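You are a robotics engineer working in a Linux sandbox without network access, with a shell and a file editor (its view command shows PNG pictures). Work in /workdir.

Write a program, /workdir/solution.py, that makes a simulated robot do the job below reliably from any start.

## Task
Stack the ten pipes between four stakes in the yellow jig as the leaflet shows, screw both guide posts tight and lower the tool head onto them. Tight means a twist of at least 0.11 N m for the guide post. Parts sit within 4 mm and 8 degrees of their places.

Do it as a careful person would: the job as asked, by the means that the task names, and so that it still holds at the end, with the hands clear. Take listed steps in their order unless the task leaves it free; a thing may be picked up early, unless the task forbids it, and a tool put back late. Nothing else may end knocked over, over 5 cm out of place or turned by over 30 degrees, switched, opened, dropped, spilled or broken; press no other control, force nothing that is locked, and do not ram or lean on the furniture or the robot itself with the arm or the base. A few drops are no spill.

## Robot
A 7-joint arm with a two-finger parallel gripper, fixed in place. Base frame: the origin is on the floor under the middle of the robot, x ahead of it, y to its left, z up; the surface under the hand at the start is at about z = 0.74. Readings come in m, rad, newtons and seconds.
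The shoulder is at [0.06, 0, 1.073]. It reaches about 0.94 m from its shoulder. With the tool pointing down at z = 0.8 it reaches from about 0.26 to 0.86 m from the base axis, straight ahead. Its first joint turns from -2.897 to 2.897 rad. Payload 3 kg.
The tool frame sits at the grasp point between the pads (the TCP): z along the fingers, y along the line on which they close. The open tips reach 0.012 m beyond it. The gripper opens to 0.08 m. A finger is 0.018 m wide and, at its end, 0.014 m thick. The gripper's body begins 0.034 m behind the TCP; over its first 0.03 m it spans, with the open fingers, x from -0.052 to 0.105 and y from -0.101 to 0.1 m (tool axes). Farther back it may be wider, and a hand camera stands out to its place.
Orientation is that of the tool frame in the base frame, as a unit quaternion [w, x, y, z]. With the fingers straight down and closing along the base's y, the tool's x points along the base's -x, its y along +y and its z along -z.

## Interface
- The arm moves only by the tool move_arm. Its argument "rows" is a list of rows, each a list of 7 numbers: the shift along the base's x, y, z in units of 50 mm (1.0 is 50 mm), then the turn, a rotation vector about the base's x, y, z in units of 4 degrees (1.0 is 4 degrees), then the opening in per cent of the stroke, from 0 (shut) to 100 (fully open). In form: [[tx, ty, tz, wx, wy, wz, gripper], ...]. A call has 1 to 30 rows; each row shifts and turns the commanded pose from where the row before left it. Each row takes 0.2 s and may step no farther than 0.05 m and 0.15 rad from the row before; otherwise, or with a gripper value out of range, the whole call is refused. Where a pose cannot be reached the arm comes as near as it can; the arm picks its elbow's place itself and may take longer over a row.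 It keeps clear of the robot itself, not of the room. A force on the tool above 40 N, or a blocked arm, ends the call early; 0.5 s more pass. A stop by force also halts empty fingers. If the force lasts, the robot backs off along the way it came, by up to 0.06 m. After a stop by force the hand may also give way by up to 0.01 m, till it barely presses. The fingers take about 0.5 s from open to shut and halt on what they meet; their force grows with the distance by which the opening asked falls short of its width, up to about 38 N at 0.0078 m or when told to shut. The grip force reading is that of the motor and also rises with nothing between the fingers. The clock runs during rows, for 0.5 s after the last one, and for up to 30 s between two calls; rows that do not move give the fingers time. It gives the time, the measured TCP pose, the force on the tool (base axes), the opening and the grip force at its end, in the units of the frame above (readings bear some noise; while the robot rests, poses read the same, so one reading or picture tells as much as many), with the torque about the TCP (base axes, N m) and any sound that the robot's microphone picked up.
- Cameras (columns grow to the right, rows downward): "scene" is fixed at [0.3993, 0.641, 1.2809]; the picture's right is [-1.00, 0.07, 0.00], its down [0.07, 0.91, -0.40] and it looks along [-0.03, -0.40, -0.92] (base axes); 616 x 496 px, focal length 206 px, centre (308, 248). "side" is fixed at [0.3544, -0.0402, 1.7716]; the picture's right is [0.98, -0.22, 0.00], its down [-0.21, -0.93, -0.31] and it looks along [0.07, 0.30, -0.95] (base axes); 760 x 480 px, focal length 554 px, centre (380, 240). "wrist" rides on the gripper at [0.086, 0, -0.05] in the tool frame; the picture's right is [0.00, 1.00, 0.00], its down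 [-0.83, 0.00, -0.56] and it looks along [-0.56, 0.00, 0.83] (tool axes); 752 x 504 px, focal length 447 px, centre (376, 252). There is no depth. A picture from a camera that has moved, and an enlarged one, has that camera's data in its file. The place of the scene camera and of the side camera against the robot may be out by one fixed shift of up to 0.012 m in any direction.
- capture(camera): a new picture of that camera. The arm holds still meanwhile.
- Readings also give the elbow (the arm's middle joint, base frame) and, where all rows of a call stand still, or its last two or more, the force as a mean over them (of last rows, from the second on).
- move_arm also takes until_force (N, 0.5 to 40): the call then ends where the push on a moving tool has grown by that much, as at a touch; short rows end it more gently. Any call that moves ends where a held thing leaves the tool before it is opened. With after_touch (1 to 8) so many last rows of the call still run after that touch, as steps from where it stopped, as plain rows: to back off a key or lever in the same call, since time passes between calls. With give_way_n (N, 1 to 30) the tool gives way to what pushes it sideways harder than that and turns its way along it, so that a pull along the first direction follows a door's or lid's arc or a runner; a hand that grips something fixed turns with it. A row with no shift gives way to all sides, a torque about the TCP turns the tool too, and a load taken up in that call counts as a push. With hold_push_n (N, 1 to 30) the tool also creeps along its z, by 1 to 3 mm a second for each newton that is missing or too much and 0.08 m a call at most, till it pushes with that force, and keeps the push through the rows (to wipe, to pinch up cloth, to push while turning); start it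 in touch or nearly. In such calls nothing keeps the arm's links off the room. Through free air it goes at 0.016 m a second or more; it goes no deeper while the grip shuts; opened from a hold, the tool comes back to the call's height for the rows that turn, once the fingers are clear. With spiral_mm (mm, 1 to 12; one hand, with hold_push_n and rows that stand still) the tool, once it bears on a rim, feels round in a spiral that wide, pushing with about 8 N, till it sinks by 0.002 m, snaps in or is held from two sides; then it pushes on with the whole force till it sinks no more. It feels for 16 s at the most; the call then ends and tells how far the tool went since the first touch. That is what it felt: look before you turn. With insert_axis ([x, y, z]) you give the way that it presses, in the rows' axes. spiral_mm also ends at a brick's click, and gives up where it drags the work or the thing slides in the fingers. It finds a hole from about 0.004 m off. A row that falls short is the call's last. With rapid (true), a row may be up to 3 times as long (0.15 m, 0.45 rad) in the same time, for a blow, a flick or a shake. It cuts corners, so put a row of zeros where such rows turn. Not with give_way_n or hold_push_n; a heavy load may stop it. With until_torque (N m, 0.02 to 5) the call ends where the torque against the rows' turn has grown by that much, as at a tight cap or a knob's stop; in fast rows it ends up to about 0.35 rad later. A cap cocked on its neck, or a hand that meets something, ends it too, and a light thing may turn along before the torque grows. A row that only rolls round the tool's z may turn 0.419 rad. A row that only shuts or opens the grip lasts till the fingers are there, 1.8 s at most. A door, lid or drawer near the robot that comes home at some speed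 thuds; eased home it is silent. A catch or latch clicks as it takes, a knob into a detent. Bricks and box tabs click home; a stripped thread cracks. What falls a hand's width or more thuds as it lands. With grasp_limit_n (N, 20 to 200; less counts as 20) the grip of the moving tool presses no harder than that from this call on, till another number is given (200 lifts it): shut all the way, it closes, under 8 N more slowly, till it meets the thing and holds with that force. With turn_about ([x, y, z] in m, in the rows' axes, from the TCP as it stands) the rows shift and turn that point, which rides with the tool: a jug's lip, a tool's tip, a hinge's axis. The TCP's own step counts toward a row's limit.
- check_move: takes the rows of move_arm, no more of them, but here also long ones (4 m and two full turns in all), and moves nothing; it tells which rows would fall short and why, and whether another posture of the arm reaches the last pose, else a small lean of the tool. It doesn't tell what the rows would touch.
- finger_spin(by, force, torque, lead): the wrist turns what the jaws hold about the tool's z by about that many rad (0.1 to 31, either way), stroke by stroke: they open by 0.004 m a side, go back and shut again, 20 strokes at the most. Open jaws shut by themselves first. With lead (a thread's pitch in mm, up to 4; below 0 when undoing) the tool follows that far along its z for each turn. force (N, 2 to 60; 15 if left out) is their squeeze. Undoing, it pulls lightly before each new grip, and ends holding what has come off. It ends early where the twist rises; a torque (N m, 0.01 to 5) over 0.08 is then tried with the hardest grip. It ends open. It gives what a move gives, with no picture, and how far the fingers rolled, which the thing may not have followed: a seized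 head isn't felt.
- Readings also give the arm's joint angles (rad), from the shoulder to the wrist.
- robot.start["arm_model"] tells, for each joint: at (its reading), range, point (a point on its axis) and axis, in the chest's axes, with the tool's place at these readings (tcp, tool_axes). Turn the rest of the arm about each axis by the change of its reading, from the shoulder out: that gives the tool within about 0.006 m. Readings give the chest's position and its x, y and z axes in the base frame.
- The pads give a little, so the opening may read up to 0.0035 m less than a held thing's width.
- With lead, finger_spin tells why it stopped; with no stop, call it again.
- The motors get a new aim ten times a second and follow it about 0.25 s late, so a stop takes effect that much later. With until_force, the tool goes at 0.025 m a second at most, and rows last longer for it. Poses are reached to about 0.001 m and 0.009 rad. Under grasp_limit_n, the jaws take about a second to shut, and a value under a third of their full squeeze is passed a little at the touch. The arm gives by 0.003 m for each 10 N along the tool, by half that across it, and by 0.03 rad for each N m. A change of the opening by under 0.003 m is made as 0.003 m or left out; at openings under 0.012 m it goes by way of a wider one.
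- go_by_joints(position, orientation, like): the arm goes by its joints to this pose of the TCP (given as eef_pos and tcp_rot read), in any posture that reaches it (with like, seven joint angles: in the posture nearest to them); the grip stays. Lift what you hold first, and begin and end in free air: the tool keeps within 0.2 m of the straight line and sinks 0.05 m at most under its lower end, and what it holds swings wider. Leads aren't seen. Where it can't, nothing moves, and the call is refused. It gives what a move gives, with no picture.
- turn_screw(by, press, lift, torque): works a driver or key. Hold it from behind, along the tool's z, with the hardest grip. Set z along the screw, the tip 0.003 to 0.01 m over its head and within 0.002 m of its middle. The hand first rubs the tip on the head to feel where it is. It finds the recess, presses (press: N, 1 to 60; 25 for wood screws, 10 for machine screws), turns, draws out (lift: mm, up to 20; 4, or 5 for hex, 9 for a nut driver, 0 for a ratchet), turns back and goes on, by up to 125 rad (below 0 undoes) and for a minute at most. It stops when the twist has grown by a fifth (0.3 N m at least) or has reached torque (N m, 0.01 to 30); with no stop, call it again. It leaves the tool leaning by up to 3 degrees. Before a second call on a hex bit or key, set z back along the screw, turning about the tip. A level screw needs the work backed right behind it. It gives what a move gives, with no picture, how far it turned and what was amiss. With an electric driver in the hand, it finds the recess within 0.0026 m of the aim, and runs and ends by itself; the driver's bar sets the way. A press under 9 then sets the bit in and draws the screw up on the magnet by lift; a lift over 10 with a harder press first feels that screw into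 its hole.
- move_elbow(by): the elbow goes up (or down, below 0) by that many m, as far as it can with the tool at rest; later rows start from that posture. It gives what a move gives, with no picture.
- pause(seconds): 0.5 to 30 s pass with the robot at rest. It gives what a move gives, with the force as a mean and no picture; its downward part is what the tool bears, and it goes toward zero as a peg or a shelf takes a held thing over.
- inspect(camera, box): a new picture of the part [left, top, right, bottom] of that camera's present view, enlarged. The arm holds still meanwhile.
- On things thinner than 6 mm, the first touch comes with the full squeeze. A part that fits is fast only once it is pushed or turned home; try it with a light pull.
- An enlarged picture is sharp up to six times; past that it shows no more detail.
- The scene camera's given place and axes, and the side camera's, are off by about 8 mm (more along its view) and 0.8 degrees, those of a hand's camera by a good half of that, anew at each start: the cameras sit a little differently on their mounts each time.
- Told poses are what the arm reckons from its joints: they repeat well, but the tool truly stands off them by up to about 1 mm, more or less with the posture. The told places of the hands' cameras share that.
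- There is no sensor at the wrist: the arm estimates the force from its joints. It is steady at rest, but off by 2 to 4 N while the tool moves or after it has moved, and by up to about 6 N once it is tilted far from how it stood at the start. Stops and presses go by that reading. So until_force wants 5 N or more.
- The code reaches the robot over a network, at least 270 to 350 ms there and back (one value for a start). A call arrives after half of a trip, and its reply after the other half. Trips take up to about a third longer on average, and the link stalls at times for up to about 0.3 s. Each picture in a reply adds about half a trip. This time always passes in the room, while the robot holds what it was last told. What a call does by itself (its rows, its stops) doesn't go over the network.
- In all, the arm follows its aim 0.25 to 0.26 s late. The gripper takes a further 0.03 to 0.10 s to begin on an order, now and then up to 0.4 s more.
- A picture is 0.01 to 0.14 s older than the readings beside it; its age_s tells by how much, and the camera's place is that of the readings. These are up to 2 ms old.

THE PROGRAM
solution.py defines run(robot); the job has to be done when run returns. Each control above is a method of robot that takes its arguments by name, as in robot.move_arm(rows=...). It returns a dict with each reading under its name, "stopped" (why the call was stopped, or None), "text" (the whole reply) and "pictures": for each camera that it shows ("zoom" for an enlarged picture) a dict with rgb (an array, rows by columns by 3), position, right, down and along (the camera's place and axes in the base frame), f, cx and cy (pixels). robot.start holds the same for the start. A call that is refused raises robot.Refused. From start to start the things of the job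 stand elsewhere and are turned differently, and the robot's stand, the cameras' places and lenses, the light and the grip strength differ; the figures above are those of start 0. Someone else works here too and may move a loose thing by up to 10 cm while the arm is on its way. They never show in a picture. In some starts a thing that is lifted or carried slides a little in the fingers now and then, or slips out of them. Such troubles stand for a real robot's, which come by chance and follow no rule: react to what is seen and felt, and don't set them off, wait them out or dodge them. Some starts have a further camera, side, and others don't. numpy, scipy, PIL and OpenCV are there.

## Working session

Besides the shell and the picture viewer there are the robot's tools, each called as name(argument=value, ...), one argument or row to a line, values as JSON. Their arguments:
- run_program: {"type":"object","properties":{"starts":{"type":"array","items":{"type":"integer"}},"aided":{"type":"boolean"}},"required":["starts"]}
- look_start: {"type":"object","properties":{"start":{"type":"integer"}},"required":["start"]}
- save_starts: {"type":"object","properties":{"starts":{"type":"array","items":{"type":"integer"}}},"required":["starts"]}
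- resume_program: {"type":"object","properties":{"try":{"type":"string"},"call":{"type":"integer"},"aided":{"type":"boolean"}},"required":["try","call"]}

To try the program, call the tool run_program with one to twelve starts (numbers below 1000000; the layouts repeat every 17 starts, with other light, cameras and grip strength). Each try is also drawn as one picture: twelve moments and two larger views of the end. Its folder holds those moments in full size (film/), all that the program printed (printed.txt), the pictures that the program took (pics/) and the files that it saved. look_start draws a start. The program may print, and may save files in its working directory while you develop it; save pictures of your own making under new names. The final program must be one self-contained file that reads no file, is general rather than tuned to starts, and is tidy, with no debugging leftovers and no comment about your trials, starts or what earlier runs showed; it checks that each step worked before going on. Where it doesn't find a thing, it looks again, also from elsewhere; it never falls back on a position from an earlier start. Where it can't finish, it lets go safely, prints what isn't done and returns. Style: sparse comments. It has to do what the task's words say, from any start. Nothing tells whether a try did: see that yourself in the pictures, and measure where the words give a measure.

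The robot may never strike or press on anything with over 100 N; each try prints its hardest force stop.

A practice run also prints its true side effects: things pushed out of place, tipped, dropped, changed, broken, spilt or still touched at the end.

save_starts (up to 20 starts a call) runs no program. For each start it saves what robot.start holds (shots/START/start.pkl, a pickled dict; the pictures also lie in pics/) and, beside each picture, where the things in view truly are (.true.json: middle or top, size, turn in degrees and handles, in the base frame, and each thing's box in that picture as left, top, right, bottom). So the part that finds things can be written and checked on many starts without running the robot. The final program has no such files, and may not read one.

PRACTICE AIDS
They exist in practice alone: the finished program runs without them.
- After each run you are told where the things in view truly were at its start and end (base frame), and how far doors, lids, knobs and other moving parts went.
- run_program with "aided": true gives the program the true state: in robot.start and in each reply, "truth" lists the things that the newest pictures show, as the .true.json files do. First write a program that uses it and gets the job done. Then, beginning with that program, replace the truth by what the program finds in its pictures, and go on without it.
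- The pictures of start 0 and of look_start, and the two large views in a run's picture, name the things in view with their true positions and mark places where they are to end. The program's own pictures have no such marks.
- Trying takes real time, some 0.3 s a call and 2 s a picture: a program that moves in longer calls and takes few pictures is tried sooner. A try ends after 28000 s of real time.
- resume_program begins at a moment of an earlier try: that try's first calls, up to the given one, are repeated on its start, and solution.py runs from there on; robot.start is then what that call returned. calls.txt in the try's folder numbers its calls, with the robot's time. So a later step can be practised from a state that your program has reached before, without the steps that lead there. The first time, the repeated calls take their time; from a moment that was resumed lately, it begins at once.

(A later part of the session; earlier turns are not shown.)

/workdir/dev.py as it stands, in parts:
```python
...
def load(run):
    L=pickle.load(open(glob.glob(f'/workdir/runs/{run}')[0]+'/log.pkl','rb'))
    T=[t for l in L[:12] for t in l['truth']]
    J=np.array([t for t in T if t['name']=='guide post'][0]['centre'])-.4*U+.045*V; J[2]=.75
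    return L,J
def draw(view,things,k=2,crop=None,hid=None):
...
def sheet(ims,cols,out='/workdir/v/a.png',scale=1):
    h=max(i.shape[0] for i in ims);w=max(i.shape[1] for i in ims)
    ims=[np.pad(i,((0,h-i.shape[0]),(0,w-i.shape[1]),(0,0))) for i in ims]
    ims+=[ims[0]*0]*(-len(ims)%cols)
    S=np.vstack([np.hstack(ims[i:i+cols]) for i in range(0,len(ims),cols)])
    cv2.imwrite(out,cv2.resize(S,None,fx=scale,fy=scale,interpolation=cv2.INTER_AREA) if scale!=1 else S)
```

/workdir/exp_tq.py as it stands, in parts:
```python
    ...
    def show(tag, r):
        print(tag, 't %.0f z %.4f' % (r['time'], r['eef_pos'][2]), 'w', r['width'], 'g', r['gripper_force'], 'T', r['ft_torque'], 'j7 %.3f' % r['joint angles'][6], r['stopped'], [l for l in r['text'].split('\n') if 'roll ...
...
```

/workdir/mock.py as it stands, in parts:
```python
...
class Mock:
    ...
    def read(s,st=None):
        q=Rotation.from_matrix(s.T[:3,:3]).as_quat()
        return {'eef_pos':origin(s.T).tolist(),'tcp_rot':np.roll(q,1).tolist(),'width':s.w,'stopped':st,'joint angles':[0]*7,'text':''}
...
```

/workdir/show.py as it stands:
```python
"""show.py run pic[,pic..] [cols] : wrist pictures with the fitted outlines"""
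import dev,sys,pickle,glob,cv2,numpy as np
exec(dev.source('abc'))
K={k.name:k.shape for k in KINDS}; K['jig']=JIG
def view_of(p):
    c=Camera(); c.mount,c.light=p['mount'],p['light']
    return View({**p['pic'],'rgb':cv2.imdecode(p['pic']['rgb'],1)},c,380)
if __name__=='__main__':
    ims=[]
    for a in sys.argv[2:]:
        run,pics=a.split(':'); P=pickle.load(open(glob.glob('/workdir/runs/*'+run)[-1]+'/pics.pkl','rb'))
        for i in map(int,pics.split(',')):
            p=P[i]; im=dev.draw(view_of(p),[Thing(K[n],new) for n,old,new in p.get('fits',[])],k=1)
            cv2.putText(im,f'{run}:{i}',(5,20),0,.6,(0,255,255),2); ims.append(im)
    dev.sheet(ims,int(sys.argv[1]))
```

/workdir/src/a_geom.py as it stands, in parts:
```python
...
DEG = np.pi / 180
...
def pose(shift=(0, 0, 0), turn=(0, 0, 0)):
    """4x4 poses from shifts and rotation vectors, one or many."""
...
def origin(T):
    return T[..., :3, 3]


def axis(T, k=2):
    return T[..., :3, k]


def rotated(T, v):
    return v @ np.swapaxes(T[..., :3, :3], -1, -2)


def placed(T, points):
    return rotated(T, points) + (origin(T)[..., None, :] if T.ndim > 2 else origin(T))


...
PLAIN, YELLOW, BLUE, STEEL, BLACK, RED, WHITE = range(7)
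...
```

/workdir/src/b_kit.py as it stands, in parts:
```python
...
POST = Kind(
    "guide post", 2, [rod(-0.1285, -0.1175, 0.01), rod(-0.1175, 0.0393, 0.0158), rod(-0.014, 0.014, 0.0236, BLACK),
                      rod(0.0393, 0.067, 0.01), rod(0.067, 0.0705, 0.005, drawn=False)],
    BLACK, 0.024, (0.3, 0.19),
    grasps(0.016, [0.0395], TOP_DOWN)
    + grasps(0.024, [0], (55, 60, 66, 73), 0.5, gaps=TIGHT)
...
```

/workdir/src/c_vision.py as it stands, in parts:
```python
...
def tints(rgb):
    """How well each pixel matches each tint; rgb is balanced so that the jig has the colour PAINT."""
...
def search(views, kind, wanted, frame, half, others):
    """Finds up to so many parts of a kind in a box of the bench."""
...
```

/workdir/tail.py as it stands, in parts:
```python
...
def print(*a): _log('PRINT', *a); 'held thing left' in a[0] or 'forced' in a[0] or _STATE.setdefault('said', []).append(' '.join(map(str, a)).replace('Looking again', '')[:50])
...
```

run_program(
  starts=[6001],
  aided=true,
)

```text
start 6001: the program ran to its end; ended at 958 s after 371 calls; force stops 0; side effects: none; picture: runs/026_start6001/film.png
truly, at the start (base frame, m): short pipe middle [0.204, 0.414, 0.771], turned 45.0 degrees; short pipe middle [0.574, 0.044, 0.771], turned 45.0 degrees; short pipe middle [0.247, 0.462, 0.771], turned 45.0 degrees; short pipe middle [0.616, 0.093, 0.771], turned 45.0 degrees; short pipe middle [0.289, 0.51, 0.771], turned 45.0 degrees; short pipe middle [0.662, 0.137, 0.771], turned 45.0 degrees; short pipe middle [0.337, 0.553, 0.771], turned 45.0 degrees; short pipe middle [0.705, 0.185, 0.771], turned 45.0 degrees; short pipe middle [0.379, 0.601, 0.771], turned 45.0 degrees; short pipe middle [0.757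, 0.223, 0.771], turned 45.0 degrees; blue stake middle [0.136, 0.546, 0.783], turned -45.0 degrees; blue stake middle [0.175, 0.585, 0.783], turned -45.0 degrees; blue stake middle [0.214, 0.624, 0.783], turned -45.0 degrees; blue stake middle [0.253, 0.663, 0.783], turned -45.0 degrees; red tool head middle [0.371, 0.219, 0.783], turned -44.0 degrees; guide post middle [0.728, 0.007, 0.854], turned -45.0 degrees
truly, at the end (base frame, m): short pipe middle [0.519, 0.281, 0.791], turned -45.0 degrees; short pipe middle [0.49, 0.307, 0.79], turned -45.0 degrees; short pipe middle [0.464, 0.336, 0.79], turned -45.0 degrees; short pipe middle [0.436, 0.363, 0.791], turned -45.0 degrees; short pipe middle [0.505, 0.295, 0.818], turned -45.0 degrees; short pipe middle [0.478, 0.322, 0.818], turned -45.0 degrees; short pipe middle [0.451, 0.35, 0.818], turned -45.0 degrees; short pipe middle [0.492, 0.309, 0.845], turned -45.0 degrees; short pipe middle [0.464, 0.335, 0.845], turned -45.0 degrees; short pipe middle [0.477, 0.321, 0.872], turned -45.0 degrees; blue stake middle [0.568, 0.295, 0.789], turned -60.0 degrees; blue stake middle [0.451, 0.412, 0.789], turned -45.0 degrees; blue stake middle [0.505, 0.231, 0.789], turned -60.0 degrees; blue stake middle [0.387, 0.349, 0.789], turned -75.0 degrees; red tool head middle [0.478, 0.322, 0.94], turned -45.0 degrees; guide post middle [0.39, 0.409, 0.862], turned 0.0 degrees
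['DROP guide post 0.08', 'Done: the stack is built, the posts are tight, the', '10 pipe 1.7 4 stake 1.2 1 head 1.1 1 post 0.8'] [1.8 1.  0.8]
```

run_program(
  starts=[6002,6003,6004,6005,6006,6007,6008,6009,6010,6011,6012,6013],
  aided=true,
)

```text
start 6002: the program ran to its end; ended at 988 s after 374 calls; force stops 0; side effects: none; picture: runs/027_start6002/film.png
truly, at the start (base frame, m): short pipe middle [0.274, 0.485, 0.771], turned 45.0 degrees; short pipe middle [0.645, 0.114, 0.771], turned 45.0 degrees; short pipe middle [0.318, 0.532, 0.771], turned 45.0 degrees; short pipe middle [0.687, 0.163, 0.771], turned 45.0 degrees; short pipe middle [0.36, 0.581, 0.771], turned 45.0 degrees; short pipe middle [0.732, 0.208, 0.771], turned 45.0 degrees; short pipe middle [0.407, 0.624, 0.771], turned 45.0 degrees; short pipe middle [0.775, 0.255, 0.771], turned 45.0 degrees; short pipe middle [0.45, 0.671, 0.771], turned 45.0 degrees; short pipe middle [0.827, 0.294, 0.771], turned 45.0 degrees; blue stake middle [0.207, 0.617, 0.783], turned -45.0 degrees; blue stake middle [0.246, 0.656, 0.783], turned -45.0 degrees; blue stake middle [0.285, 0.695, 0.783], turned -45.0 degrees; blue stake middle [0.324, 0.734, 0.783], turned -45.0 degrees; red tool head middle [0.455, 0.294, 0.783], turned -49.0 degrees; guide post middle [0.799, 0.078, 0.854], turned -45.0 degrees
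truly, at the end (base frame, m): short pipe middle [0.589, 0.351, 0.79], turned -45.0 degrees; short pipe middle [0.561, 0.378, 0.79], turned -45.0 degrees; short pipe middle [0.535, 0.406, 0.79], turned -45.0 degrees; short pipe middle [0.508, 0.434, 0.79], turned -45.0 degrees; short pipe middle [0.575, 0.365, 0.818], turned -45.0 degrees; short pipe middle [0.548, 0.392, 0.818], turned -45.0 degrees; short pipe middle [0.521, 0.42, 0.818], turned -45.0 degrees; short pipe middle [0.562, 0.379, 0.845], turned -45.0 degrees; short pipe middle [0.535, 0.406, 0.845], turned -45.0 degrees; short pipe middle [0.549, 0.392, 0.873], turned -45.0 degrees; blue stake middle [0.639, 0.366, 0.789], turned -60.0 degrees; blue stake middle [0.521, 0.483, 0.789], turned -45.0 degrees; blue stake middle [0.575, 0.302, 0.789], turned -75.0 degrees; blue stake middle [0.458, 0.419, 0.789], turned -29.0 degrees; red tool head middle [0.548, 0.392, 0.94], turned -45.0 degrees; guide post middle [0.46, 0.48, 0.862], turned 4.0 degrees
['DROP guide post 0.26', 'Done: the stack is built, the posts are tight, the', '10 pipe 1.2 4 stake 0.8 1 head 0.7 1 post 0.5'] [1.4 0.6 0.6]

start 6003: the program ran to its end; ended at 955 s after 370 calls; force stops 0; side effects: none; picture: runs/027_start6003/film.png
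truly, at the start (base frame, m): short pipe middle [0.133, 0.485, 0.771], turned 45.0 degrees; short pipe middle [0.504, 0.114, 0.771], turned 45.0 degrees; short pipe middle [0.176, 0.532, 0.771], turned 45.0 degrees; short pipe middle [0.545, 0.163, 0.771], turned 45.0 degrees; short pipe middle [0.218, 0.581, 0.771], turned 45.0 degrees; short pipe middle [0.591, 0.208, 0.771], turned 45.0 degrees; short pipe middle [0.266, 0.624, 0.771], turned 45.0 degrees; short pipe middle [0.634, 0.256, 0.771], turned 45.0 degrees; short pipe middle [0.309, 0.671, 0.771], turned 45.0 degrees; short pipe middle [0.686, 0.294, 0.771], turned 45.0 degrees; blue stake middle [0.066, 0.617, 0.783], turned -45.0 degrees; blue stake middle [0.104, 0.656, 0.783], turned -45.0 degrees; blue stake middle [0.143, 0.695, 0.783], turned -45.0 degrees; blue stake middle [0.182, 0.734, 0.783], turned -45.0 degrees; red tool head middle [0.276, 0.296, 0.783], turned -50.0 degrees; guide post middle [0.658, 0.078, 0.854], turned -45.0 degrees
truly, at the end (base frame, m): short pipe middle [0.448, 0.351, 0.791], turned -45.0 degrees; short pipe middle [0.421, 0.38, 0.79], turned -45.0 degrees; short pipe middle [0.394, 0.407, 0.791], turned -45.0 degrees; short pipe middle [0.365, 0.433, 0.79], turned -45.0 degrees; short pipe middle [0.434, 0.365, 0.818], turned -45.0 degrees; short pipe middle [0.407, 0.393, 0.818], turned -45.0 degrees; short pipe middle [0.379, 0.42, 0.818], turned -45.0 degrees; short pipe middle [0.421, 0.379, 0.845], turned -45.0 degrees; short pipe middle [0.407, 0.393, 0.873], turned -45.0 degrees; short pipe middle [0.393, 0.406, 0.845], turned -45.0 degrees; blue stake middle [0.497, 0.365, 0.789], turned -45.0 degrees; blue stake middle [0.38, 0.483, 0.789],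 turned -30.0 degrees; blue stake middle [0.434, 0.302, 0.789], turned -44.0 degrees; blue stake middle [0.316, 0.419, 0.789], turned -60.0 degrees; red tool head middle [0.407, 0.392, 0.94], turned -45.0 degrees; guide post middle [0.319, 0.48, 0.862], turned 15.0 degrees
['DROP guide post 0.01', 'Done: the stack is built, the posts are tight, the', '10 pipe 1.4 4 stake 0.9 1 head 0.7 1 post 0.5'] [2.6 1.7 0.7]

start 6004: the program ran to its end; ended at 929 s after 361 calls; force stops 0; side effects: none; picture: runs/027_start6004/film.png
truly, at the start (base frame, m): short pipe middle [0.274, 0.485, 0.771], turned 45.0 degrees; short pipe middle [0.645, 0.114, 0.771], turned 45.0 degrees; short pipe middle [0.318, 0.532, 0.771], turned 45.0 degrees; short pipe middle [0.687, 0.163, 0.771], turned 45.0 degrees; short pipe middle [0.36, 0.581, 0.771], turned 45.0 degrees; short pipe middle [0.732, 0.208, 0.771], turned 45.0 degrees; short pipe middle [0.407, 0.624, 0.771], turned 45.0 degrees; short pipe middle [0.775, 0.255, 0.771], turned 45.0 degrees; short pipe middle [0.45, 0.671, 0.771], turned 45.0 degrees; short pipe middle [0.827, 0.294, 0.771], turned 45.0 degrees; blue stake middle [0.207, 0.617, 0.783], turned -45.0 degrees; blue stake middle [0.246, 0.656, 0.783], turned -45.0 degrees; blue stake middle [0.285, 0.695, 0.783], turned -45.0 degrees; blue stake middle [0.324, 0.734, 0.783], turned -45.0 degrees; red tool head middle [0.447, 0.276, 0.783], turned -40.0 degrees; guide post middle [0.799, 0.078, 0.854], turned -45.0 degrees
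truly, at the end (base frame, m): short pipe middle [0.588, 0.35, 0.79], turned -45.0 degrees; short pipe middle [0.561, 0.378, 0.79], turned -45.0 degrees; short pipe middle [0.534, 0.406, 0.79], turned -45.0 degrees; short pipe middle [0.506, 0.433, 0.79], turned -45.0 degrees; short pipe middle [0.576, 0.365, 0.818], turned -45.0 degrees; short pipe middle [0.548, 0.392, 0.818], turned -45.0 degrees; short pipe middle [0.522, 0.421, 0.818], turned -45.0 degrees; short pipe middle [0.562, 0.379, 0.845], turned -45.0 degrees; short pipe middle [0.535, 0.406, 0.845], turned -45.0 degrees; short pipe middle [0.548, 0.392, 0.872], turned -45.0 degrees; blue stake middle [0.639, 0.366, 0.789], turned -60.0 degrees; blue stake middle [0.522, 0.483, 0.789], turned -45.0 degrees; blue stake middle [0.575, 0.302, 0.789], turned -60.0 degrees; blue stake middle [0.457, 0.419, 0.789], turned -44.0 degrees; red tool head middle [0.548, 0.392, 0.94], turned -45.0 degrees; guide post middle [0.46, 0.48, 0.862], turned 0.0 degrees
['DROP guide post 0.43', 'Done: the stack is built, the posts are tight, the', '10 pipe 1.9 4 stake 0.9 1 head 0.7 1 post 0.5'] [1.4 0.5 0.6]

start 6005: the program ran to its end; ended at 1763 s after 637 calls; force stops 0; side effects: none; picture: runs/027_start6005/film.png
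truly, at the start (base frame, m): short pipe middle [0.239, 0.45, 0.771], turned 45.0 degrees; short pipe middle [0.61, 0.079, 0.771], turned 45.0 degrees; short pipe middle [0.282, 0.497, 0.771], turned 45.0 degrees; short pipe middle [0.651, 0.128, 0.771], turned 45.0 degrees; short pipe middle [0.324, 0.546, 0.771], turned 45.0 degrees; short pipe middle [0.697, 0.173, 0.771], turned 45.0 degrees; short pipe middle [0.372, 0.588, 0.771], turned 45.0 degrees; short pipe middle [0.74, 0.22, 0.771], turned 45.0 degrees; short pipe middle [0.415, 0.636, 0.771], turned 45.0 degrees; short pipe middle [0.792, 0.259, 0.771], turned 45.0 degrees; blue stake middle [0.171, 0.582, 0.783], turned -45.0 degrees; blue stake middle [0.21, 0.62, 0.783], turned -45.0 degrees; blue stake middle [0.249, 0.659, 0.783], turned -45.0 degrees; blue stake middle [0.288, 0.698, 0.783], turned -45.0 degrees; red tool head middle [0.386, 0.279, 0.783], turned -45.0 degrees; guide post middle [0.764, 0.042, 0.854], turned -45.0 degrees
truly, at the end (base frame, m): short pipe middle [0.527, 0.344, 0.791], turned -45.0 degrees; short pipe middle [0.554, 0.316, 0.79], turned -45.0 degrees; short pipe middle [0.471, 0.398, 0.791], turned -45.0 degrees; short pipe middle [0.499, 0.371, 0.79], turned -45.0 degrees; short pipe middle [0.513, 0.357, 0.818], turned -45.0 degrees; short pipe middle [0.541, 0.33, 0.818], turned -45.0 degrees; short pipe middle [0.527, 0.344, 0.845], turned -45.0 degrees; short pipe middle [0.486, 0.385, 0.818], turned -45.0 degrees; short pipe middle [0.513, 0.357, 0.873], turned -45.0 degrees; short pipe middle [0.499, 0.37, 0.845], turned -45.0 degrees; blue stake middle [0.603, 0.33, 0.789], turned -74.0 degrees; blue stake middle [0.486, 0.448, 0.789], turned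 -45.0 degrees; blue stake middle [0.54, 0.266, 0.789], turned -60.0 degrees; blue stake middle [0.422, 0.384, 0.789], turned -75.0 degrees; red tool head middle [0.386, 0.279, 0.783], turned -45.0 degrees; guide post middle [0.425, 0.445, 0.862], turned 0.0 degrees
['DROP guide post 0.32', 'Stopping: no guide post can be brought to its plac', 'Not done: place 1 x tool head, place 1 x guide pos', '10 pipe 1.5 4 stake 0.8 1 head 216.3 1 post 0.7'] [1.9 1.  0.6]

start 6006: the program ran to its end; ended at 882 s after 359 calls; force stops 0; side effects: none; picture: runs/027_start6006/film.png
truly, at the start (base frame, m): short pipe middle [0.239, 0.52, 0.771], turned 45.0 degrees; short pipe middle [0.61, 0.15, 0.771], turned 45.0 degrees; short pipe middle [0.282, 0.568, 0.771], turned 45.0 degrees; short pipe middle [0.651, 0.199, 0.771], turned 45.0 degrees; short pipe middle [0.324, 0.616, 0.771], turned 45.0 degrees; short pipe middle [0.697, 0.243, 0.771], turned 45.0 degrees; short pipe middle [0.372, 0.659, 0.771], turned 45.0 degrees; short pipe middle [0.74, 0.291, 0.771], turned 45.0 degrees; short pipe middle [0.415, 0.707, 0.771], turned 45.0 degrees; short pipe middle [0.792, 0.33, 0.771], turned 45.0 degrees; blue stake middle [0.171, 0.652, 0.783], turned -45.0 degrees; blue stake middle [0.21, 0.691, 0.783], turned -45.0 degrees; blue stake middle [0.249, 0.73, 0.783], turned -45.0 degrees; blue stake middle [0.288, 0.769, 0.783], turned -45.0 degrees; red tool head middle [0.412, 0.288, 0.783], turned -23.0 degrees; guide post middle [0.764, 0.113, 0.854], turned -45.0 degrees
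truly, at the end (base frame, m): short pipe middle [0.553, 0.386, 0.79], turned -45.0 degrees; short pipe middle [0.526, 0.414, 0.79], turned -45.0 degrees; short pipe middle [0.499, 0.442, 0.79], turned -45.0 degrees; short pipe middle [0.472, 0.469, 0.79], turned -45.0 degrees; short pipe middle [0.54, 0.401, 0.818], turned -45.0 degrees; short pipe middle [0.512, 0.428, 0.818], turned -45.0 degrees; short pipe middle [0.486, 0.456, 0.818], turned -45.0 degrees; short pipe middle [0.526, 0.414, 0.845], turned -45.0 degrees; short pipe middle [0.499, 0.442, 0.845], turned -45.0 degrees; short pipe middle [0.513, 0.428, 0.872], turned 135.0 degrees; blue stake middle [0.603, 0.401, 0.789], turned -60.0 degrees; blue stake middle [0.486, 0.518, 0.789], turned -45.0 degrees; blue stake middle [0.54, 0.337, 0.789], turned -60.0 degrees; blue stake middle [0.422, 0.455, 0.789], turned -45.0 degrees; red tool head middle [0.513, 0.428, 0.94], turned -45.0 degrees; guide post middle [0.425, 0.515, 0.862], turned 1.0 degrees
['DROP guide post 0.48', 'Done: the stack is built, the posts are tight, the', '10 pipe 1.2 4 stake 0.7 1 head 0.3 1 post 0.5'] [1.2 0.6 0.8]

start 6007: the program ran to its end; ended at 901 s after 361 calls; force stops 0; side effects: none; picture: runs/027_start6007/film.png
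truly, at the start (base frame, m): short pipe middle [0.204, 0.485, 0.771], turned 45.0 degrees; short pipe middle [0.574, 0.114, 0.771], turned 45.0 degrees; short pipe middle [0.247, 0.532, 0.771], turned 45.0 degrees; short pipe middle [0.616, 0.163, 0.771], turned 45.0 degrees; short pipe middle [0.289, 0.581, 0.771], turned 45.0 degrees; short pipe middle [0.662, 0.208, 0.771], turned 45.0 degrees; short pipe middle [0.337, 0.624, 0.771], turned 45.0 degrees; short pipe middle [0.705, 0.256, 0.771], turned 45.0 degrees; short pipe middle [0.379, 0.671, 0.771], turned 45.0 degrees; short pipe middle [0.757, 0.294, 0.771], turned 45.0 degrees; blue stake middle [0.136, 0.617, 0.783], turned -45.0 degrees; blue stake middle [0.175, 0.656, 0.783], turned -45.0 degrees; blue stake middle [0.214, 0.695, 0.783], turned -45.0 degrees; blue stake middle [0.253, 0.734, 0.783], turned -45.0 degrees; red tool head middle [0.395, 0.301, 0.783], turned -48.0 degrees; guide post middle [0.728, 0.078, 0.854], turned -45.0 degrees
truly, at the end (base frame, m): short pipe middle [0.519, 0.352, 0.79], turned -45.0 degrees; short pipe middle [0.492, 0.379, 0.79], turned -45.0 degrees; short pipe middle [0.463, 0.405, 0.79], turned -45.0 degrees; short pipe middle [0.436, 0.433, 0.79], turned -45.0 degrees; short pipe middle [0.505, 0.365, 0.818], turned -45.0 degrees; short pipe middle [0.478, 0.393, 0.818], turned -45.0 degrees; short pipe middle [0.45, 0.42, 0.818], turned -45.0 degrees; short pipe middle [0.491, 0.379, 0.845], turned -45.0 degrees; short pipe middle [0.465, 0.407, 0.845], turned -45.0 degrees; short pipe middle [0.478, 0.393, 0.872], turned -45.0 degrees; blue stake middle [0.568, 0.366, 0.789], turned -60.0 degrees; blue stake middle [0.451, 0.483, 0.789], turned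 -45.0 degrees; blue stake middle [0.504, 0.302, 0.789], turned -75.0 degrees; blue stake middle [0.387, 0.42, 0.789], turned -75.0 degrees; red tool head middle [0.477, 0.392, 0.94], turned -45.0 degrees; guide post middle [0.39, 0.48, 0.862], turned 15.0 degrees
['DROP guide post 0.67', 'Done: the stack is built, the posts are tight, the', '10 pipe 1.8 4 stake 0.9 1 head 0.7 1 post 0.8'] [1.2 0.7 0.9]

start 6008: the program ran to its end; ended at 911 s after 361 calls; force stops 0; side effects: none; picture: runs/027_start6008/film.png
truly, at the start (base frame, m): short pipe middle [0.239, 0.52, 0.771], turned 45.0 degrees; short pipe middle [0.61, 0.15, 0.771], turned 45.0 degrees; short pipe middle [0.282, 0.568, 0.771], turned 45.0 degrees; short pipe middle [0.651, 0.199, 0.771], turned 45.0 degrees; short pipe middle [0.324, 0.616, 0.771], turned 45.0 degrees; short pipe middle [0.697, 0.243, 0.771], turned 45.0 degrees; short pipe middle [0.372, 0.659, 0.771], turned 45.0 degrees; short pipe middle [0.74, 0.291, 0.771], turned 45.0 degrees; short pipe middle [0.415, 0.707, 0.771], turned 45.0 degrees; short pipe middle [0.792, 0.33, 0.771], turned 45.0 degrees; blue stake middle [0.171, 0.652, 0.783], turned -45.0 degrees; blue stake middle [0.21, 0.691, 0.783], turned -45.0 degrees; blue stake middle [0.249, 0.73, 0.783], turned -45.0 degrees; blue stake middle [0.288, 0.769, 0.783], turned -45.0 degrees; red tool head middle [0.428, 0.324, 0.783], turned -41.0 degrees; guide post middle [0.764, 0.113, 0.854], turned -45.0 degrees
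truly, at the end (base frame, m): short pipe middle [0.554, 0.387, 0.791], turned -45.0 degrees; short pipe middle [0.525, 0.413, 0.79], turned -45.0 degrees; short pipe middle [0.499, 0.441, 0.79], turned -45.0 degrees; short pipe middle [0.472, 0.469, 0.79], turned -45.0 degrees; short pipe middle [0.541, 0.401, 0.818], turned -45.0 degrees; short pipe middle [0.514, 0.429, 0.818], turned -45.0 degrees; short pipe middle [0.486, 0.456, 0.818], turned -45.0 degrees; short pipe middle [0.527, 0.414, 0.845], turned -45.0 degrees; short pipe middle [0.499, 0.442, 0.845], turned -45.0 degrees; short pipe middle [0.512, 0.427, 0.872], turned -45.0 degrees; blue stake middle [0.603, 0.401, 0.789], turned -60.0 degrees; blue stake middle [0.486, 0.519, 0.789], turned -45.0 degrees; blue stake middle [0.54, 0.337, 0.789], turned -73.0 degrees; blue stake middle [0.422, 0.455, 0.789], turned -15.0 degrees; red tool head middle [0.513, 0.428, 0.94], turned -45.0 degrees; guide post middle [0.425, 0.515, 0.862], turned 0.0 degrees
['DROP guide post 0.80', 'Done: the stack is built, the posts are tight, the', '10 pipe 1.9 4 stake 0.8 1 head 0.3 1 post 0.5'] [1.2 0.6 1.4]

start 6009: the program ran to its end; ended at 1088 s after 417 calls; force stops 0; side effects: none; picture: runs/027_start6009/film.png
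truly, at the start (base frame, m): short pipe middle [0.168, 0.52, 0.771], turned 45.0 degrees; short pipe middle [0.539, 0.15, 0.771], turned 45.0 degrees; short pipe middle [0.212, 0.568, 0.771], turned 45.0 degrees; short pipe middle [0.58, 0.199, 0.771], turned 45.0 degrees; short pipe middle [0.254, 0.616, 0.771], turned 45.0 degrees; short pipe middle [0.626, 0.243, 0.771], turned 45.0 degrees; short pipe middle [0.301, 0.659, 0.771], turned 45.0 degrees; short pipe middle [0.669, 0.291, 0.771], turned 45.0 degrees; short pipe middle [0.344, 0.707, 0.771], turned 45.0 degrees; short pipe middle [0.721, 0.329, 0.771], turned 45.0 degrees; blue stake middle [0.101, 0.652, 0.783], turned -45.0 degrees; blue stake middle [0.14, 0.691, 0.783], turned -45.0 degrees; blue stake middle [0.179, 0.73, 0.783], turned -45.0 degrees; blue stake middle [0.218, 0.769, 0.783], turned -45.0 degrees; red tool head middle [0.326, 0.331, 0.783], turned -50.0 degrees; guide post middle [0.693, 0.113, 0.854], turned -45.0 degrees
truly, at the end (base frame, m): short pipe middle [0.483, 0.386, 0.79], turned -45.0 degrees; short pipe middle [0.455, 0.413, 0.79], turned -45.0 degrees; short pipe middle [0.428, 0.441, 0.79], turned -45.0 degrees; short pipe middle [0.401, 0.469, 0.79], turned -45.0 degrees; short pipe middle [0.469, 0.399, 0.818], turned -45.0 degrees; short pipe middle [0.442, 0.428, 0.818], turned -45.0 degrees; short pipe middle [0.414, 0.455, 0.818], turned -45.0 degrees; short pipe middle [0.455, 0.413, 0.845], turned -45.0 degrees; short pipe middle [0.429, 0.442, 0.845], turned -45.0 degrees; short pipe middle [0.442, 0.427, 0.872], turned -45.0 degrees; blue stake middle [0.533, 0.401, 0.789], turned -45.0 degrees; blue stake middle [0.415, 0.518, 0.789], turned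 -30.0 degrees; blue stake middle [0.469, 0.337, 0.789], turned -49.0 degrees; blue stake middle [0.352, 0.454, 0.789], turned -29.0 degrees; red tool head middle [0.442, 0.427, 0.94], turned -45.0 degrees; guide post middle [0.354, 0.515, 0.862], turned 4.0 degrees
[": the pipe doesn't go into its place.", 'DROP guide post 0.04', ": a tool head isn't where it should be.", 'Done: the stack is built, the posts are tight, the', '10 pipe 1.4 4 stake 0.8 1 head 0.7 1 post 0.5'] [1.4 0.7 0.6]

start 6010: the program ran to its end; ended at 1037 s after 395 calls; force stops 0; side effects: none; picture: runs/027_start6010/film.png
truly, at the start (base frame, m): short pipe middle [0.274, 0.485, 0.771], turned 45.0 degrees; short pipe middle [0.645, 0.114, 0.771], turned 45.0 degrees; short pipe middle [0.318, 0.532, 0.771], turned 45.0 degrees; short pipe middle [0.686, 0.163, 0.771], turned 45.0 degrees; short pipe middle [0.36, 0.581, 0.771], turned 45.0 degrees; short pipe middle [0.732, 0.208, 0.771], turned 45.0 degrees; short pipe middle [0.407, 0.624, 0.771], turned 45.0 degrees; short pipe middle [0.775, 0.256, 0.771], turned 45.0 degrees; short pipe middle [0.45, 0.671, 0.771], turned 45.0 degrees; short pipe middle [0.827, 0.294, 0.771], turned 45.0 degrees; blue stake middle [0.207, 0.617, 0.783], turned -45.0 degrees; blue stake middle [0.246, 0.656, 0.783], turned -45.0 degrees; blue stake middle [0.285, 0.695, 0.783], turned -45.0 degrees; blue stake middle [0.324, 0.734, 0.783], turned -45.0 degrees; red tool head middle [0.468, 0.297, 0.783], turned 148.0 degrees; guide post middle [0.799, 0.078, 0.854], turned -45.0 degrees
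truly, at the end (base frame, m): short pipe middle [0.588, 0.35, 0.79], turned -45.0 degrees; short pipe middle [0.56, 0.377, 0.79], turned -45.0 degrees; short pipe middle [0.534, 0.406, 0.79], turned -45.0 degrees; short pipe middle [0.506, 0.433, 0.79], turned -45.0 degrees; short pipe middle [0.575, 0.364, 0.818], turned -45.0 degrees; short pipe middle [0.547, 0.392, 0.818], turned -45.0 degrees; short pipe middle [0.521, 0.42, 0.818], turned -45.0 degrees; short pipe middle [0.56, 0.377, 0.845], turned -45.0 degrees; short pipe middle [0.534, 0.406, 0.845], turned -45.0 degrees; short pipe middle [0.548, 0.392, 0.872], turned -45.0 degrees; blue stake middle [0.638, 0.366, 0.789], turned -74.0 degrees; blue stake middle [0.521, 0.483, 0.789], turned -45.0 degrees; blue stake middle [0.575, 0.302, 0.789], turned -77.0 degrees; blue stake middle [0.458, 0.419, 0.789], turned -106.0 degrees; red tool head middle [0.549, 0.392, 0.94], turned 135.0 degrees; guide post middle [0.46, 0.48, 0.862], turned 154.0 degrees
['DROP guide post 0.65', ": a guide post isn't where it should be.", 'Done: the stack is built, the posts are tight, the', '10 pipe 2.6 4 stake 0.8 1 head 1.2 1 post 0.5'] [2.4 1.3 0.9]

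start 6011: the program ran to its end; ended at 1080 s after 410 calls; force stops 0; side effects: none; picture: runs/027_start6011/film.png
truly, at the start (base frame, m): short pipe middle [0.133, 0.556, 0.771], turned 45.0 degrees; short pipe middle [0.504, 0.185, 0.771], turned 45.0 degrees; short pipe middle [0.176, 0.603, 0.771], turned 45.0 degrees; short pipe middle [0.545, 0.234, 0.771], turned 45.0 degrees; short pipe middle [0.218, 0.652, 0.771], turned 45.0 degrees; short pipe middle [0.591, 0.279, 0.771], turned 45.0 degrees; short pipe middle [0.266, 0.694, 0.771], turned 45.0 degrees; short pipe middle [0.634, 0.326, 0.771], turned 45.0 degrees; short pipe middle [0.309, 0.742, 0.771], turned 45.0 degrees; short pipe middle [0.686, 0.365, 0.771], turned 45.0 degrees; blue stake middle [0.066, 0.688, 0.783], turned -45.0 degrees; blue stake middle [0.104, 0.727, 0.783], turned -45.0 degrees; blue stake middle [0.143, 0.765, 0.783], turned -45.0 degrees; blue stake middle [0.182, 0.804, 0.783], turned -45.0 degrees; red tool head middle [0.31, 0.332, 0.783], turned -43.0 degrees; guide post middle [0.658, 0.148, 0.854], turned -45.0 degrees
truly, at the end (base frame, m): short pipe middle [0.447, 0.422, 0.79], turned -45.0 degrees; short pipe middle [0.42, 0.449, 0.79], turned -45.0 degrees; short pipe middle [0.393, 0.477, 0.79], turned -45.0 degrees; short pipe middle [0.366, 0.504, 0.79], turned -45.0 degrees; short pipe middle [0.435, 0.436, 0.818], turned -45.0 degrees; short pipe middle [0.407, 0.463, 0.818], turned -45.0 degrees; short pipe middle [0.38, 0.491, 0.818], turned -45.0 degrees; short pipe middle [0.42, 0.449, 0.845], turned -45.0 degrees; short pipe middle [0.393, 0.477, 0.845], turned -45.0 degrees; short pipe middle [0.406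, 0.463, 0.872], turned -45.0 degrees; blue stake middle [0.497, 0.436, 0.789], turned -45.0 degrees; blue stake middle [0.38, 0.553, 0.789], turned -30.0 degrees; blue stake middle [0.434, 0.373, 0.789], turned -75.0 degrees; blue stake middle [0.316, 0.49, 0.789], turned -30.0 degrees; red tool head middle [0.407, 0.463, 0.94], turned -45.0 degrees; guide post middle [0.319, 0.551, 0.862], turned -42.0 degrees
['DROP guide post 0.33', 'LOST guide post at [360. -21. 267.]', 'Done: the stack is built, the posts are tight, the', '10 pipe 1.3 4 stake 0.9 1 head 0.3 1 post 0.7'] [2.6 1.3 1.5]

start 6012: the program ran to its end; ended at 931 s after 363 calls; force stops 0; side effects: none; picture: runs/027_start6012/film.png
truly, at the start (base frame, m): short pipe middle [0.204, 0.556, 0.771], turned 45.0 degrees; short pipe middle [0.574, 0.185, 0.771], turned 45.0 degrees; short pipe middle [0.247, 0.603, 0.771], turned 45.0 degrees; short pipe middle [0.616, 0.234, 0.771], turned 45.0 degrees; short pipe middle [0.289, 0.652, 0.771], turned 45.0 degrees; short pipe middle [0.662, 0.279, 0.771], turned 45.0 degrees; short pipe middle [0.337, 0.694, 0.771], turned 45.0 degrees; short pipe middle [0.705, 0.326, 0.771], turned 45.0 degrees; short pipe middle [0.379, 0.742, 0.771], turned 45.0 degrees; short pipe middle [0.757, 0.365, 0.771], turned 45.0 degrees; blue stake middle [0.136, 0.688, 0.783], turned -45.0 degrees; blue stake middle [0.175, 0.727, 0.783], turned -45.0 degrees; blue stake middle [0.214, 0.765, 0.783], turned -45.0 degrees; blue stake middle [0.253, 0.804, 0.783], turned -45.0 degrees; red tool head middle [0.38, 0.361, 0.783], turned -44.0 degrees; guide post middle [0.728, 0.148, 0.854], turned -45.0 degrees
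truly, at the end (base frame, m): short pipe middle [0.518, 0.422, 0.79], turned -45.0 degrees; short pipe middle [0.491, 0.449, 0.79], turned -45.0 degrees; short pipe middle [0.464, 0.477, 0.791], turned -45.0 degrees; short pipe middle [0.436, 0.504, 0.79], turned -45.0 degrees; short pipe middle [0.505, 0.435, 0.818], turned -45.0 degrees; short pipe middle [0.478, 0.463, 0.818], turned -45.0 degrees; short pipe middle [0.45, 0.491, 0.818], turned -45.0 degrees; short pipe middle [0.491, 0.449, 0.845], turned -45.0 degrees; short pipe middle [0.464, 0.477, 0.845], turned -45.0 degrees; short pipe middle [0.478, 0.463, 0.872], turned -45.0 degrees; blue stake middle [0.568, 0.437, 0.789], turned -45.0 degrees; blue stake middle [0.45, 0.554, 0.789], turned -30.0 degrees; blue stake middle [0.504, 0.373, 0.789], turned -44.0 degrees; blue stake middle [0.387, 0.49, 0.789], turned -15.0 degrees; red tool head middle [0.478, 0.463, 0.94], turned -45.0 degrees; guide post middle [0.39, 0.551, 0.862], turned 158.0 degrees
['DROP guide post 0.84', 'Done: the stack is built, the posts are tight, the', '10 pipe 1.4 4 stake 1.3 1 head 1.1 1 post 1.0'] [2.5 1.3 1. ]

start 6013: the program ran to its end; ended at 940 s after 385 calls; force stops 0; side effects: none; picture: runs/027_start6013/film.png
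truly, at the start (base frame, m): short pipe middle [0.31, 0.52, 0.771], turned 45.0 degrees; short pipe middle [0.68, 0.15, 0.771], turned 45.0 degrees; short pipe middle [0.353, 0.568, 0.771], turned 45.0 degrees; short pipe middle [0.722, 0.199, 0.771], turned 45.0 degrees; short pipe middle [0.395, 0.616, 0.771], turned 45.0 degrees; short pipe middle [0.768, 0.243, 0.771], turned 45.0 degrees; short pipe middle [0.443, 0.659, 0.771], turned 45.0 degrees; short pipe middle [0.811, 0.291, 0.771], turned 45.0 degrees; short pipe middle [0.486, 0.707, 0.771], turned 45.0 degrees; short pipe middle [0.863, 0.329, 0.771], turned 45.0 degrees; blue stake middle [0.242, 0.652, 0.783], turned -45.0 degrees; blue stake middle [0.281, 0.691, 0.783], turned -45.0 degrees; blue stake middle [0.32, 0.73, 0.783], turned -45.0 degrees; blue stake middle [0.359, 0.769, 0.783], turned -45.0 degrees; red tool head middle [0.515, 0.333, 0.783], turned 176.0 degrees; guide post middle [0.834, 0.113, 0.854], turned -45.0 degrees
truly, at the end (base frame, m): short pipe middle [0.623, 0.385, 0.79], turned -45.0 degrees; short pipe middle [0.597, 0.414, 0.79], turned -45.0 degrees; short pipe middle [0.57, 0.442, 0.79], turned -45.0 degrees; short pipe middle [0.543, 0.469, 0.79], turned -45.0 degrees; short pipe middle [0.611, 0.4, 0.818], turned -45.0 degrees; short pipe middle [0.583, 0.427, 0.818], turned -45.0 degrees; short pipe middle [0.556, 0.455, 0.818], turned -45.0 degrees; short pipe middle [0.597, 0.414, 0.845], turned -45.0 degrees; short pipe middle [0.57, 0.442, 0.845], turned -45.0 degrees; short pipe middle [0.584, 0.428, 0.872], turned 135.0 degrees; blue stake middle [0.674, 0.401, 0.789], turned -60.0 degrees; blue stake middle [0.557, 0.518, 0.789], turned -45.0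 degrees; blue stake middle [0.61, 0.337, 0.789], turned -75.0 degrees; blue stake middle [0.493, 0.455, 0.789], turned 0.0 degrees; red tool head middle [0.583, 0.428, 0.94], turned 135.0 degrees; guide post middle [0.496, 0.515, 0.862], turned 0.0 degrees
['DROP guide post 0.06', 'Done: the stack is built, the posts are tight, the', '10 pipe 1.9 4 stake 0.9 1 head 0.3 1 post 0.8'] [1.4 0.6 0.8]
```

```bash
cd /workdir && awk '/DROP/{f=1} f' runs/027_start6005/log.txt | grep -E "DROP|PUSH|search guide|PLAN.*->|PRINT" | cut -c1-190 | head -30; echo; grep -B14 -A12 "doesn't go into" runs/027_start6009/log.txt | cut -c1-200;  grep -B3 -A8 "tool head isn't" runs/027_start6009/log.txt | cut -c1-200
```

```text
 790.9 DROP guide post 0.32 [395.  45. 290.] tilt 0 yaw 52 span 0.702
 795.2 PRINT Looking again: forced.
 810.6 search guide post 0 of 1 views 3 pic 73 t 2.4 [0.08, 0.12, 0.08, 0.11, 0.14, 0.16, 0.11, 0.14, 0.15, 0.14]
 828.4 search guide post 0 of 1 views 6 pic 76 t 3.8 [0.09, 0.11, 0.08, 0.09, 0.09, 0.1, 0.12, 0.07, 0.11, 0.06]
 844.2 search guide post 0 of 1 views 6 pic 79 t 5.2 [0.14, 0.1, 0.08, 0.08, 0.14, 0.2, 0.07, 0.06, 0.06, 0.07]
 869.0 search guide post 0 of 1 views 6 pic 82 t 3.5 [0.11, 0.09, 0.11, 0.06, 0.06, 0.08, 0.1, 0.07, 0.08, 0.06]
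 888.0 search guide post 0 of 1 views 6 pic 85 t 4.4 [0.15, 0.07, 0.08, 0.07, 0.07, 0.08, 0.1, 0.19, 0.07, 0.08]
 909.0 search guide post 0 of 1 views 6 pic 88 t 5.3 [0.11, 0.14, 0.11, 0.08, 0.21, 0.2, 0.26, 0.13, 0.15, 0.11]
 926.1 search guide post 0 of 1 views 6 pic 91 t 5.9 [0.1, 0.13, 0.11, 0.19, 0.05, 0.04, 0.2, 0.22, 0.11, 0.12]
 946.1 search guide post 0 of 1 views 6 pic 94 t 5.5 [0.14, 0.1, 0.19, 0.11, 0.13, 0.09, 0.15, 0.11, 0.12, 0.13]
 966.8 search guide post 0 of 1 views 6 pic 97 t 4.8 [0.15, 0.12, 0.09, 0.18, 0.11, 0.23, 0.11, 0.13, 0.11, 0.13]
 985.0 search guide post 0 of 1 views 6 pic 100 t 4.3 [0.0, 0.21, 0.11, 0.17, 0.2, 0.16, 0.2, 0.08, 0.24, 0.18]
1000.1 search guide post 0 of 1 views 6 pic 103 t 4.5 [0.11, 0.08, 0.09, 0.17, 0.12, 0.17, 0.11, 0.09, 0.18, 0.1]
1022.2 search guide post 0 of 1 views 6 pic 106 t 5.9 [0.13, 0.12, 0.08, 0.09, 0.12, 0.12, 0.13, 0.08, 0.17, 0.11]
1042.3 search guide post 0 of 1 views 6 pic 109 t 2.8 [0.11, 0.15, 0.0, 0.12, 0.17, 0.0]
1066.0 search guide post 0 of 1 views 6 pic 112 t 1.7 [0.11, 0.15, 0.06]
1085.9 search guide post 0 of 1 views 6 pic 115 t 0.8 
1101.0 search guide post 0 of 1 views 6 pic 118 t 3.1 [0.1, 0.22, 0.0, 0.21, 0.1, 0.16]
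1123.2 search guide post 0 of 1 views 3 pic 121 t 3.1 [0.15, 0.15, 0.14, 0.08, 0.09, 0.08, 0.08, 0.09, 0.08, 0.04]
1142.7 search guide post 0 of 1 views 6 pic 124 t 5.8 [0.1, 0.15, 0.06, 0.0, 0.15, 0.05, 0.13, 0.16, 0.0]
1163.5 search guide post 0 of 1 views 6 pic 127 t 5.2 [0.07, 0.06, 0.07, 0.07, 0.08, 0.08, 0.07, 0.07, 0.0, 0.13]
1186.8 search guide post 0 of 1 views 6 pic 130 t 4.3 [0.12, 0.08, 0.07, 0.15, 0.11, 0.13, 0.15, 0.13, 0.12, 0.1]
1209.4 search guide post 0 of 1 views 6 pic 133 t 3.5 [0.12, 0.09, 0.1, 0.12, 0.0, 0.11, 0.13, 0.15, 0.13, 0.12]
1235.3 search guide post 0 of 1 views 6 pic 136 t 3.4 [0.19, 0.12, 0.2, 0.09, 0.12, 0.13, 0.1, 0.22, 0.14, 0.11]
1250.8 search guide post 0 of 1 views 6 pic 139 t 5.4 [0.08, 0.12, 0.11, 0.15, 0.06, 0.12, 0.11, 0.16, 0.1, 0.24]
1270.4 search guide post 0 of 1 views 6 pic 142 t 5.4 [0.12, 0.04, 0.12, 0.04, 0.13, 0.18, 0.14, 0.16, 0.1, 0.12]
1293.0 search guide post 0 of 1 views 6 pic 145 t 4.9 [0.14, 0.18, 0.13, 0.08, 0.11, 0.19, 0.17, 0.16, 0.09, 0.08]
1311.1 search guide post 0 of 1 views 6 pic 148 t 4.2 [0.16, 0.19, 0.09, 0.18, 0.18, 0.24, 0.12, 0.2, 0.11, 0.06]
1326.3 search guide post 0 of 1 views 6 pic 151 t 4.3 [0.14, 0.09, 0.13, 0.15, 0.14, 0.13, 0.21, 0.14, 0.09, 0.18]
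1348.3 search guide post 0 of 1 views 6 pic 154 t 6.4 [0.12, 0.08, 0.08, 0.08, 0.1, 0.11, 0.1, 0.09, 0.12, 0.09]

 339.0    inhand pipe pic 33 1.00 n 1 w 0.0329 moved [-0.7  7.9  0.9] turn 0.0 err [0.2 0.5 0.5]
 342.9    move_arm {'until_force': 7.5} z 0.8029 F [0.1, 2.6, -1.1] Tz -0.1 w 0.0329  
 342.9    feel short 1.9
 350.3    mouth 1.00 moved [-0.8  0.2  0. ]
 350.3    align pipe 1 pic 34 0.43 moved [ 0.3 -0.   0. ] turn 0.0 err [ 1.3  0.9 -0.8]
 350.3 PLAN pipe 1 0 t 0.0 [-262.   -4.   37.] tilt 7 yaw 63 span 0.541 -> [39. -4. 82.] tilt 0 yaw 0 span 0.482 g [-4.5  0.  -4. ]
 357.4    align pipe 1 pic 35 0.41 moved [-0.7  0.2  0. ] turn 1.0 err [ 0.9 -0.1  1.9]
 362.7    move_arm {'until_force': 7.5} z 0.7775 F [0.4, 2.4, 0.4] Tz -0.02 w 0.0459  
 362.7    feel short 0.5
 364.5    grip 0.0333 41.9 [1.19, 0.7, 0.07, 1.91, -0.22, 0.43, -0.91]
 372.0    mouth 1.00 moved [-0.8 -0.2 -0.7]
 372.0    inhand pipe pic 36 1.00 n 1 w 0.0329 moved [-0.8 -0.2 -0.7] turn 0.0 err [ 0.9 -0.1  6.2]
 375.6    move_arm {'until_force': 7.5} z 0.8296 F [-2.5, 1.9, -2.2] Tz -0.06 w 0.0329 stopped in row 6: TOUCH 
 375.6    feel short 11.5
 376.7 PRINT Looking again: the pipe doesn't go into its place.
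 383.8    mouth 0.98 moved [ 0.4  0.6 -2.4]
 383.8    inhand pipe pic 37 0.98 n 1 w 0.0329 moved [ 0.4  0.6 -2.4] turn 0.0 err [ 1.2 -0.3  3.4]
 387.7    move_arm {'until_force': 7.5} z 0.7826 F [0.5, 1.1, -2.8] Tz 0.04 w 0.0329 stopped in row 8: TOUCH 
 387.7    feel short 6.8
 392.0    move_arm {'until_force': 15} z 0.8320 F [1.4, 1.6, -2.6] Tz -0.14 w 0.0411  
 407.2    align pipe 3 pic 40 0.59 moved [-0.6  0.7 -1.8] turn 0.6 err [ 3.2 -0.1 -0.2]
 407.2    align pipe 3 pic 40 0.56 moved [-0.6  0.4 -1.7] turn 0.8 err [2.6 0.4 0.1]
 407.2    align pipe 2 pic 40 0.40 moved [ 0.9 -3.   1. ] turn 0.3 err [ 1.8 -1.9  0.2]
 407.2    align pipe 2 pic 40 0.28 moved [ 0.8 -2.6  0.7] turn 0.1 err [ 2.1 -1.8 -0.1]
 407.2    align pipe 2 pic 40 0.39 moved [ 2.2 -2.6  0.1] turn 0.3 err [ 2.6 -1.3  0.3]
 407.2    align stake 2 pic 40 0.39 moved [ 0.4 -1.1 -0.2] turn 0.1 err [ 0.5 -1.5  0.4]
 407.2    align stake 2 pic 40 0.48 moved [ 0.8 -1.7 -0.2] turn 0.1 err [ 2.1 -1.7  0.6]
1005.0    align guide post 1 pic 74 0.31 moved [-1.2  1.1 -1.2] turn 0.1 err [248.4   0.6   0.5]
1005.0 PLAN tool head 1 0 t 0.0 [ -14. -150.   70.] tilt 0 yaw -11 span 0.344 -> [  0.  -0. 227.] tilt 0 yaw -4 span 0.496 g [0. 0. 6.]
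1010.3    align tool head 1 pic 75 0.06 moved [-0.2  1.   0. ] turn 0.1 err [-69.4  27.2  -0.6]
1010.3 PRINT Looking again: a tool head isn't where it should be.
1014.9    move_arm {'until_force': 15} z 0.9407 F [-1.7, 0.7, -2.2] Tz -0.08 w 0.0795  
1031.5    align pipe 3 pic 78 0.46 moved [ 1.9 -0.3 -1.1] turn 0.3 err [ 2.9  0.8 -0.2]
1031.5    align stake 3 pic 78 0.52 moved [ 1.9  1.5 -1.2] turn 0.2 err [ 2.   1.2 -0.6]
1031.5    align stake 3 pic 78 0.42 moved [ 1.4  0.  -1.4] turn 0.1 err [ 2.4 -0.3 -0.4]
1031.5    align stake 3 pic 78 0.42 moved [ 1.9  0.6 -1.6] turn 0.2 err [ 3.3 -0.9 -0.2]
1031.5    align stake 3 pic 78 0.47 moved [ 2.3  1.2 -1.1] turn 0.2 err [ 3.7  1.2 -0.3]
1031.5 search tool head 1 of 1 views 3 pic 78 t 0.4 [0.59] [  57. -176.   64.] [-0.0, -0.0, 1.0]
1031.5 PLAN tool head 1 0 t 0.0 [  57. -176.   70.] tilt 0 yaw 1 span 0.314 -> [  0.  -0. 227.] tilt 0 yaw -4 span 0.496 g [0. 0. 6.]
```

```bash
cd /workdir && grep -E "heard" runs/027_start6005/log.txt | cut -c1-200 | head -3; python show.py 3 027_start6005:71,72,73,74,75,76 && python -c "
import cv2;i=cv2.imread('v/a.png');cv2.imwrite('v/a.png',cv2.resize(i,None,fx=.65,fy=.65,interpolation=cv2.INTER_AREA))"; ls runs/027_start6005/film
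```

```text
00_0s.png
01_40s.png
02_108s.png
03_176s.png
04_282s.png
05_394s.png
06_617s.png
07_904s.png
08_1123s.png
09_1319s.png
10_1628s.png
11_1763s.png
```

View /workdir/v/a.png

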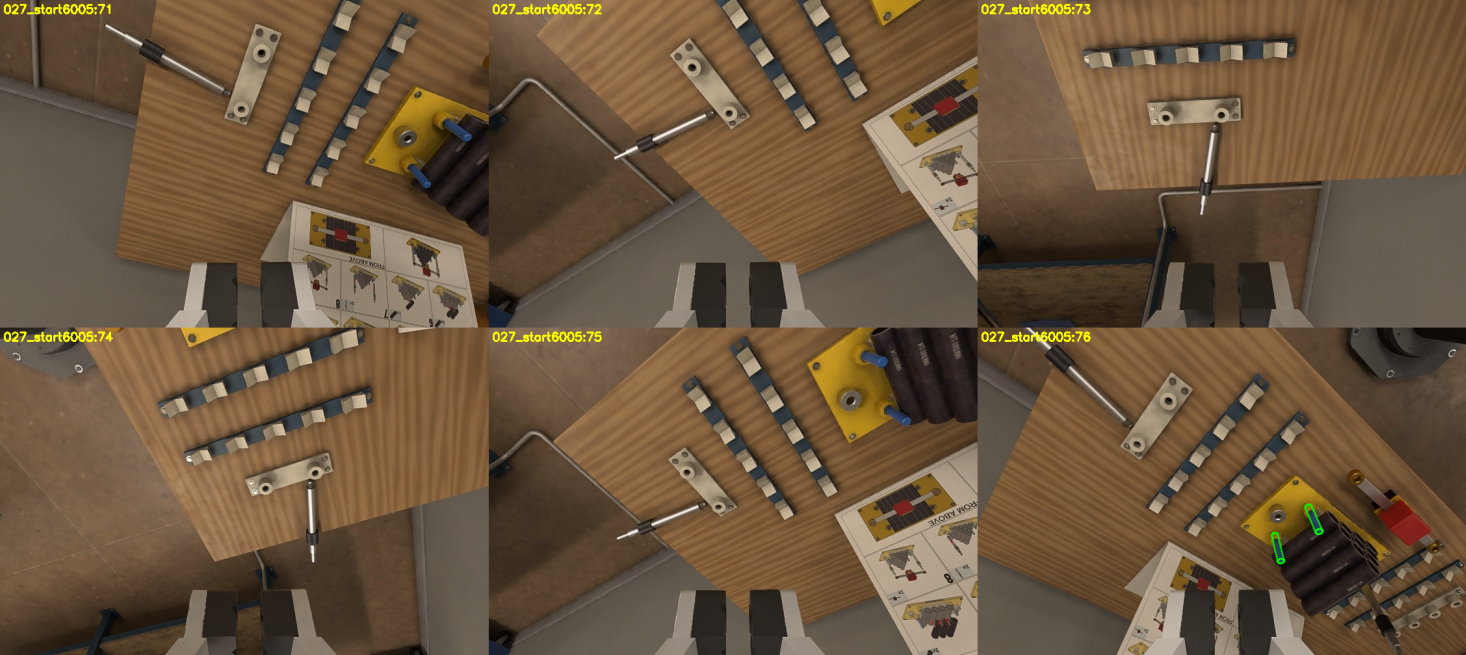

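```bash
cd /workdir && cat > /tmp/t6005.py <<'E'
import show
from show import *
import re
d='runs/027_start6005'
P=pickle.load(open(d+'/pics.pkl','rb')); o=eval(re.search(r'FRAME (.*)',open(d+'/log.txt').read())[1])
frame=pose(o,-45*DEG*Z); Fi=np.linalg.inv(frame)
views=[view_of(p) for p in P[71:74]]
_f=fit_at
def fit_at(views,kind,seed,others):
    r=_f(views,kind,seed,others); print((placed(Fi,seed)*1e3).round(),'%.2f'%r[0],(placed(Fi,origin(r[1].pose))*1e3).round(),rotated(Fi,axis(r[1].pose)).round(2)); return r
show.fit_at=fit_at
search(views,POST,1,frame,(.62,.26),[])
print('true seed'); s,part=fit_at(views,POST,placed(frame,np.array([.545,.04,.01])),[])
ims=[dev.draw(v,[part],k=1) for v in views]+[cv2.cvtColor(v.tints[...,BLACK],8) for v in views]
dev.sheet(ims,3,scale=.65)
E
PYTHONPATH=. python /tmp/t6005.py
```

```text
Traceback (most recent call last):
  File "/tmp/t6005.py", line 1, in <module>
    import show
  File "/workdir/show.py", line 2, in <module>
    import dev,sys,pickle,glob,cv2,numpy as np
  File "/workdir/dev.py", line 1, in <module>
    import pickle,glob,sys,time,numpy as np,cv2
ModuleNotFoundError: No module named 'cv2'
```

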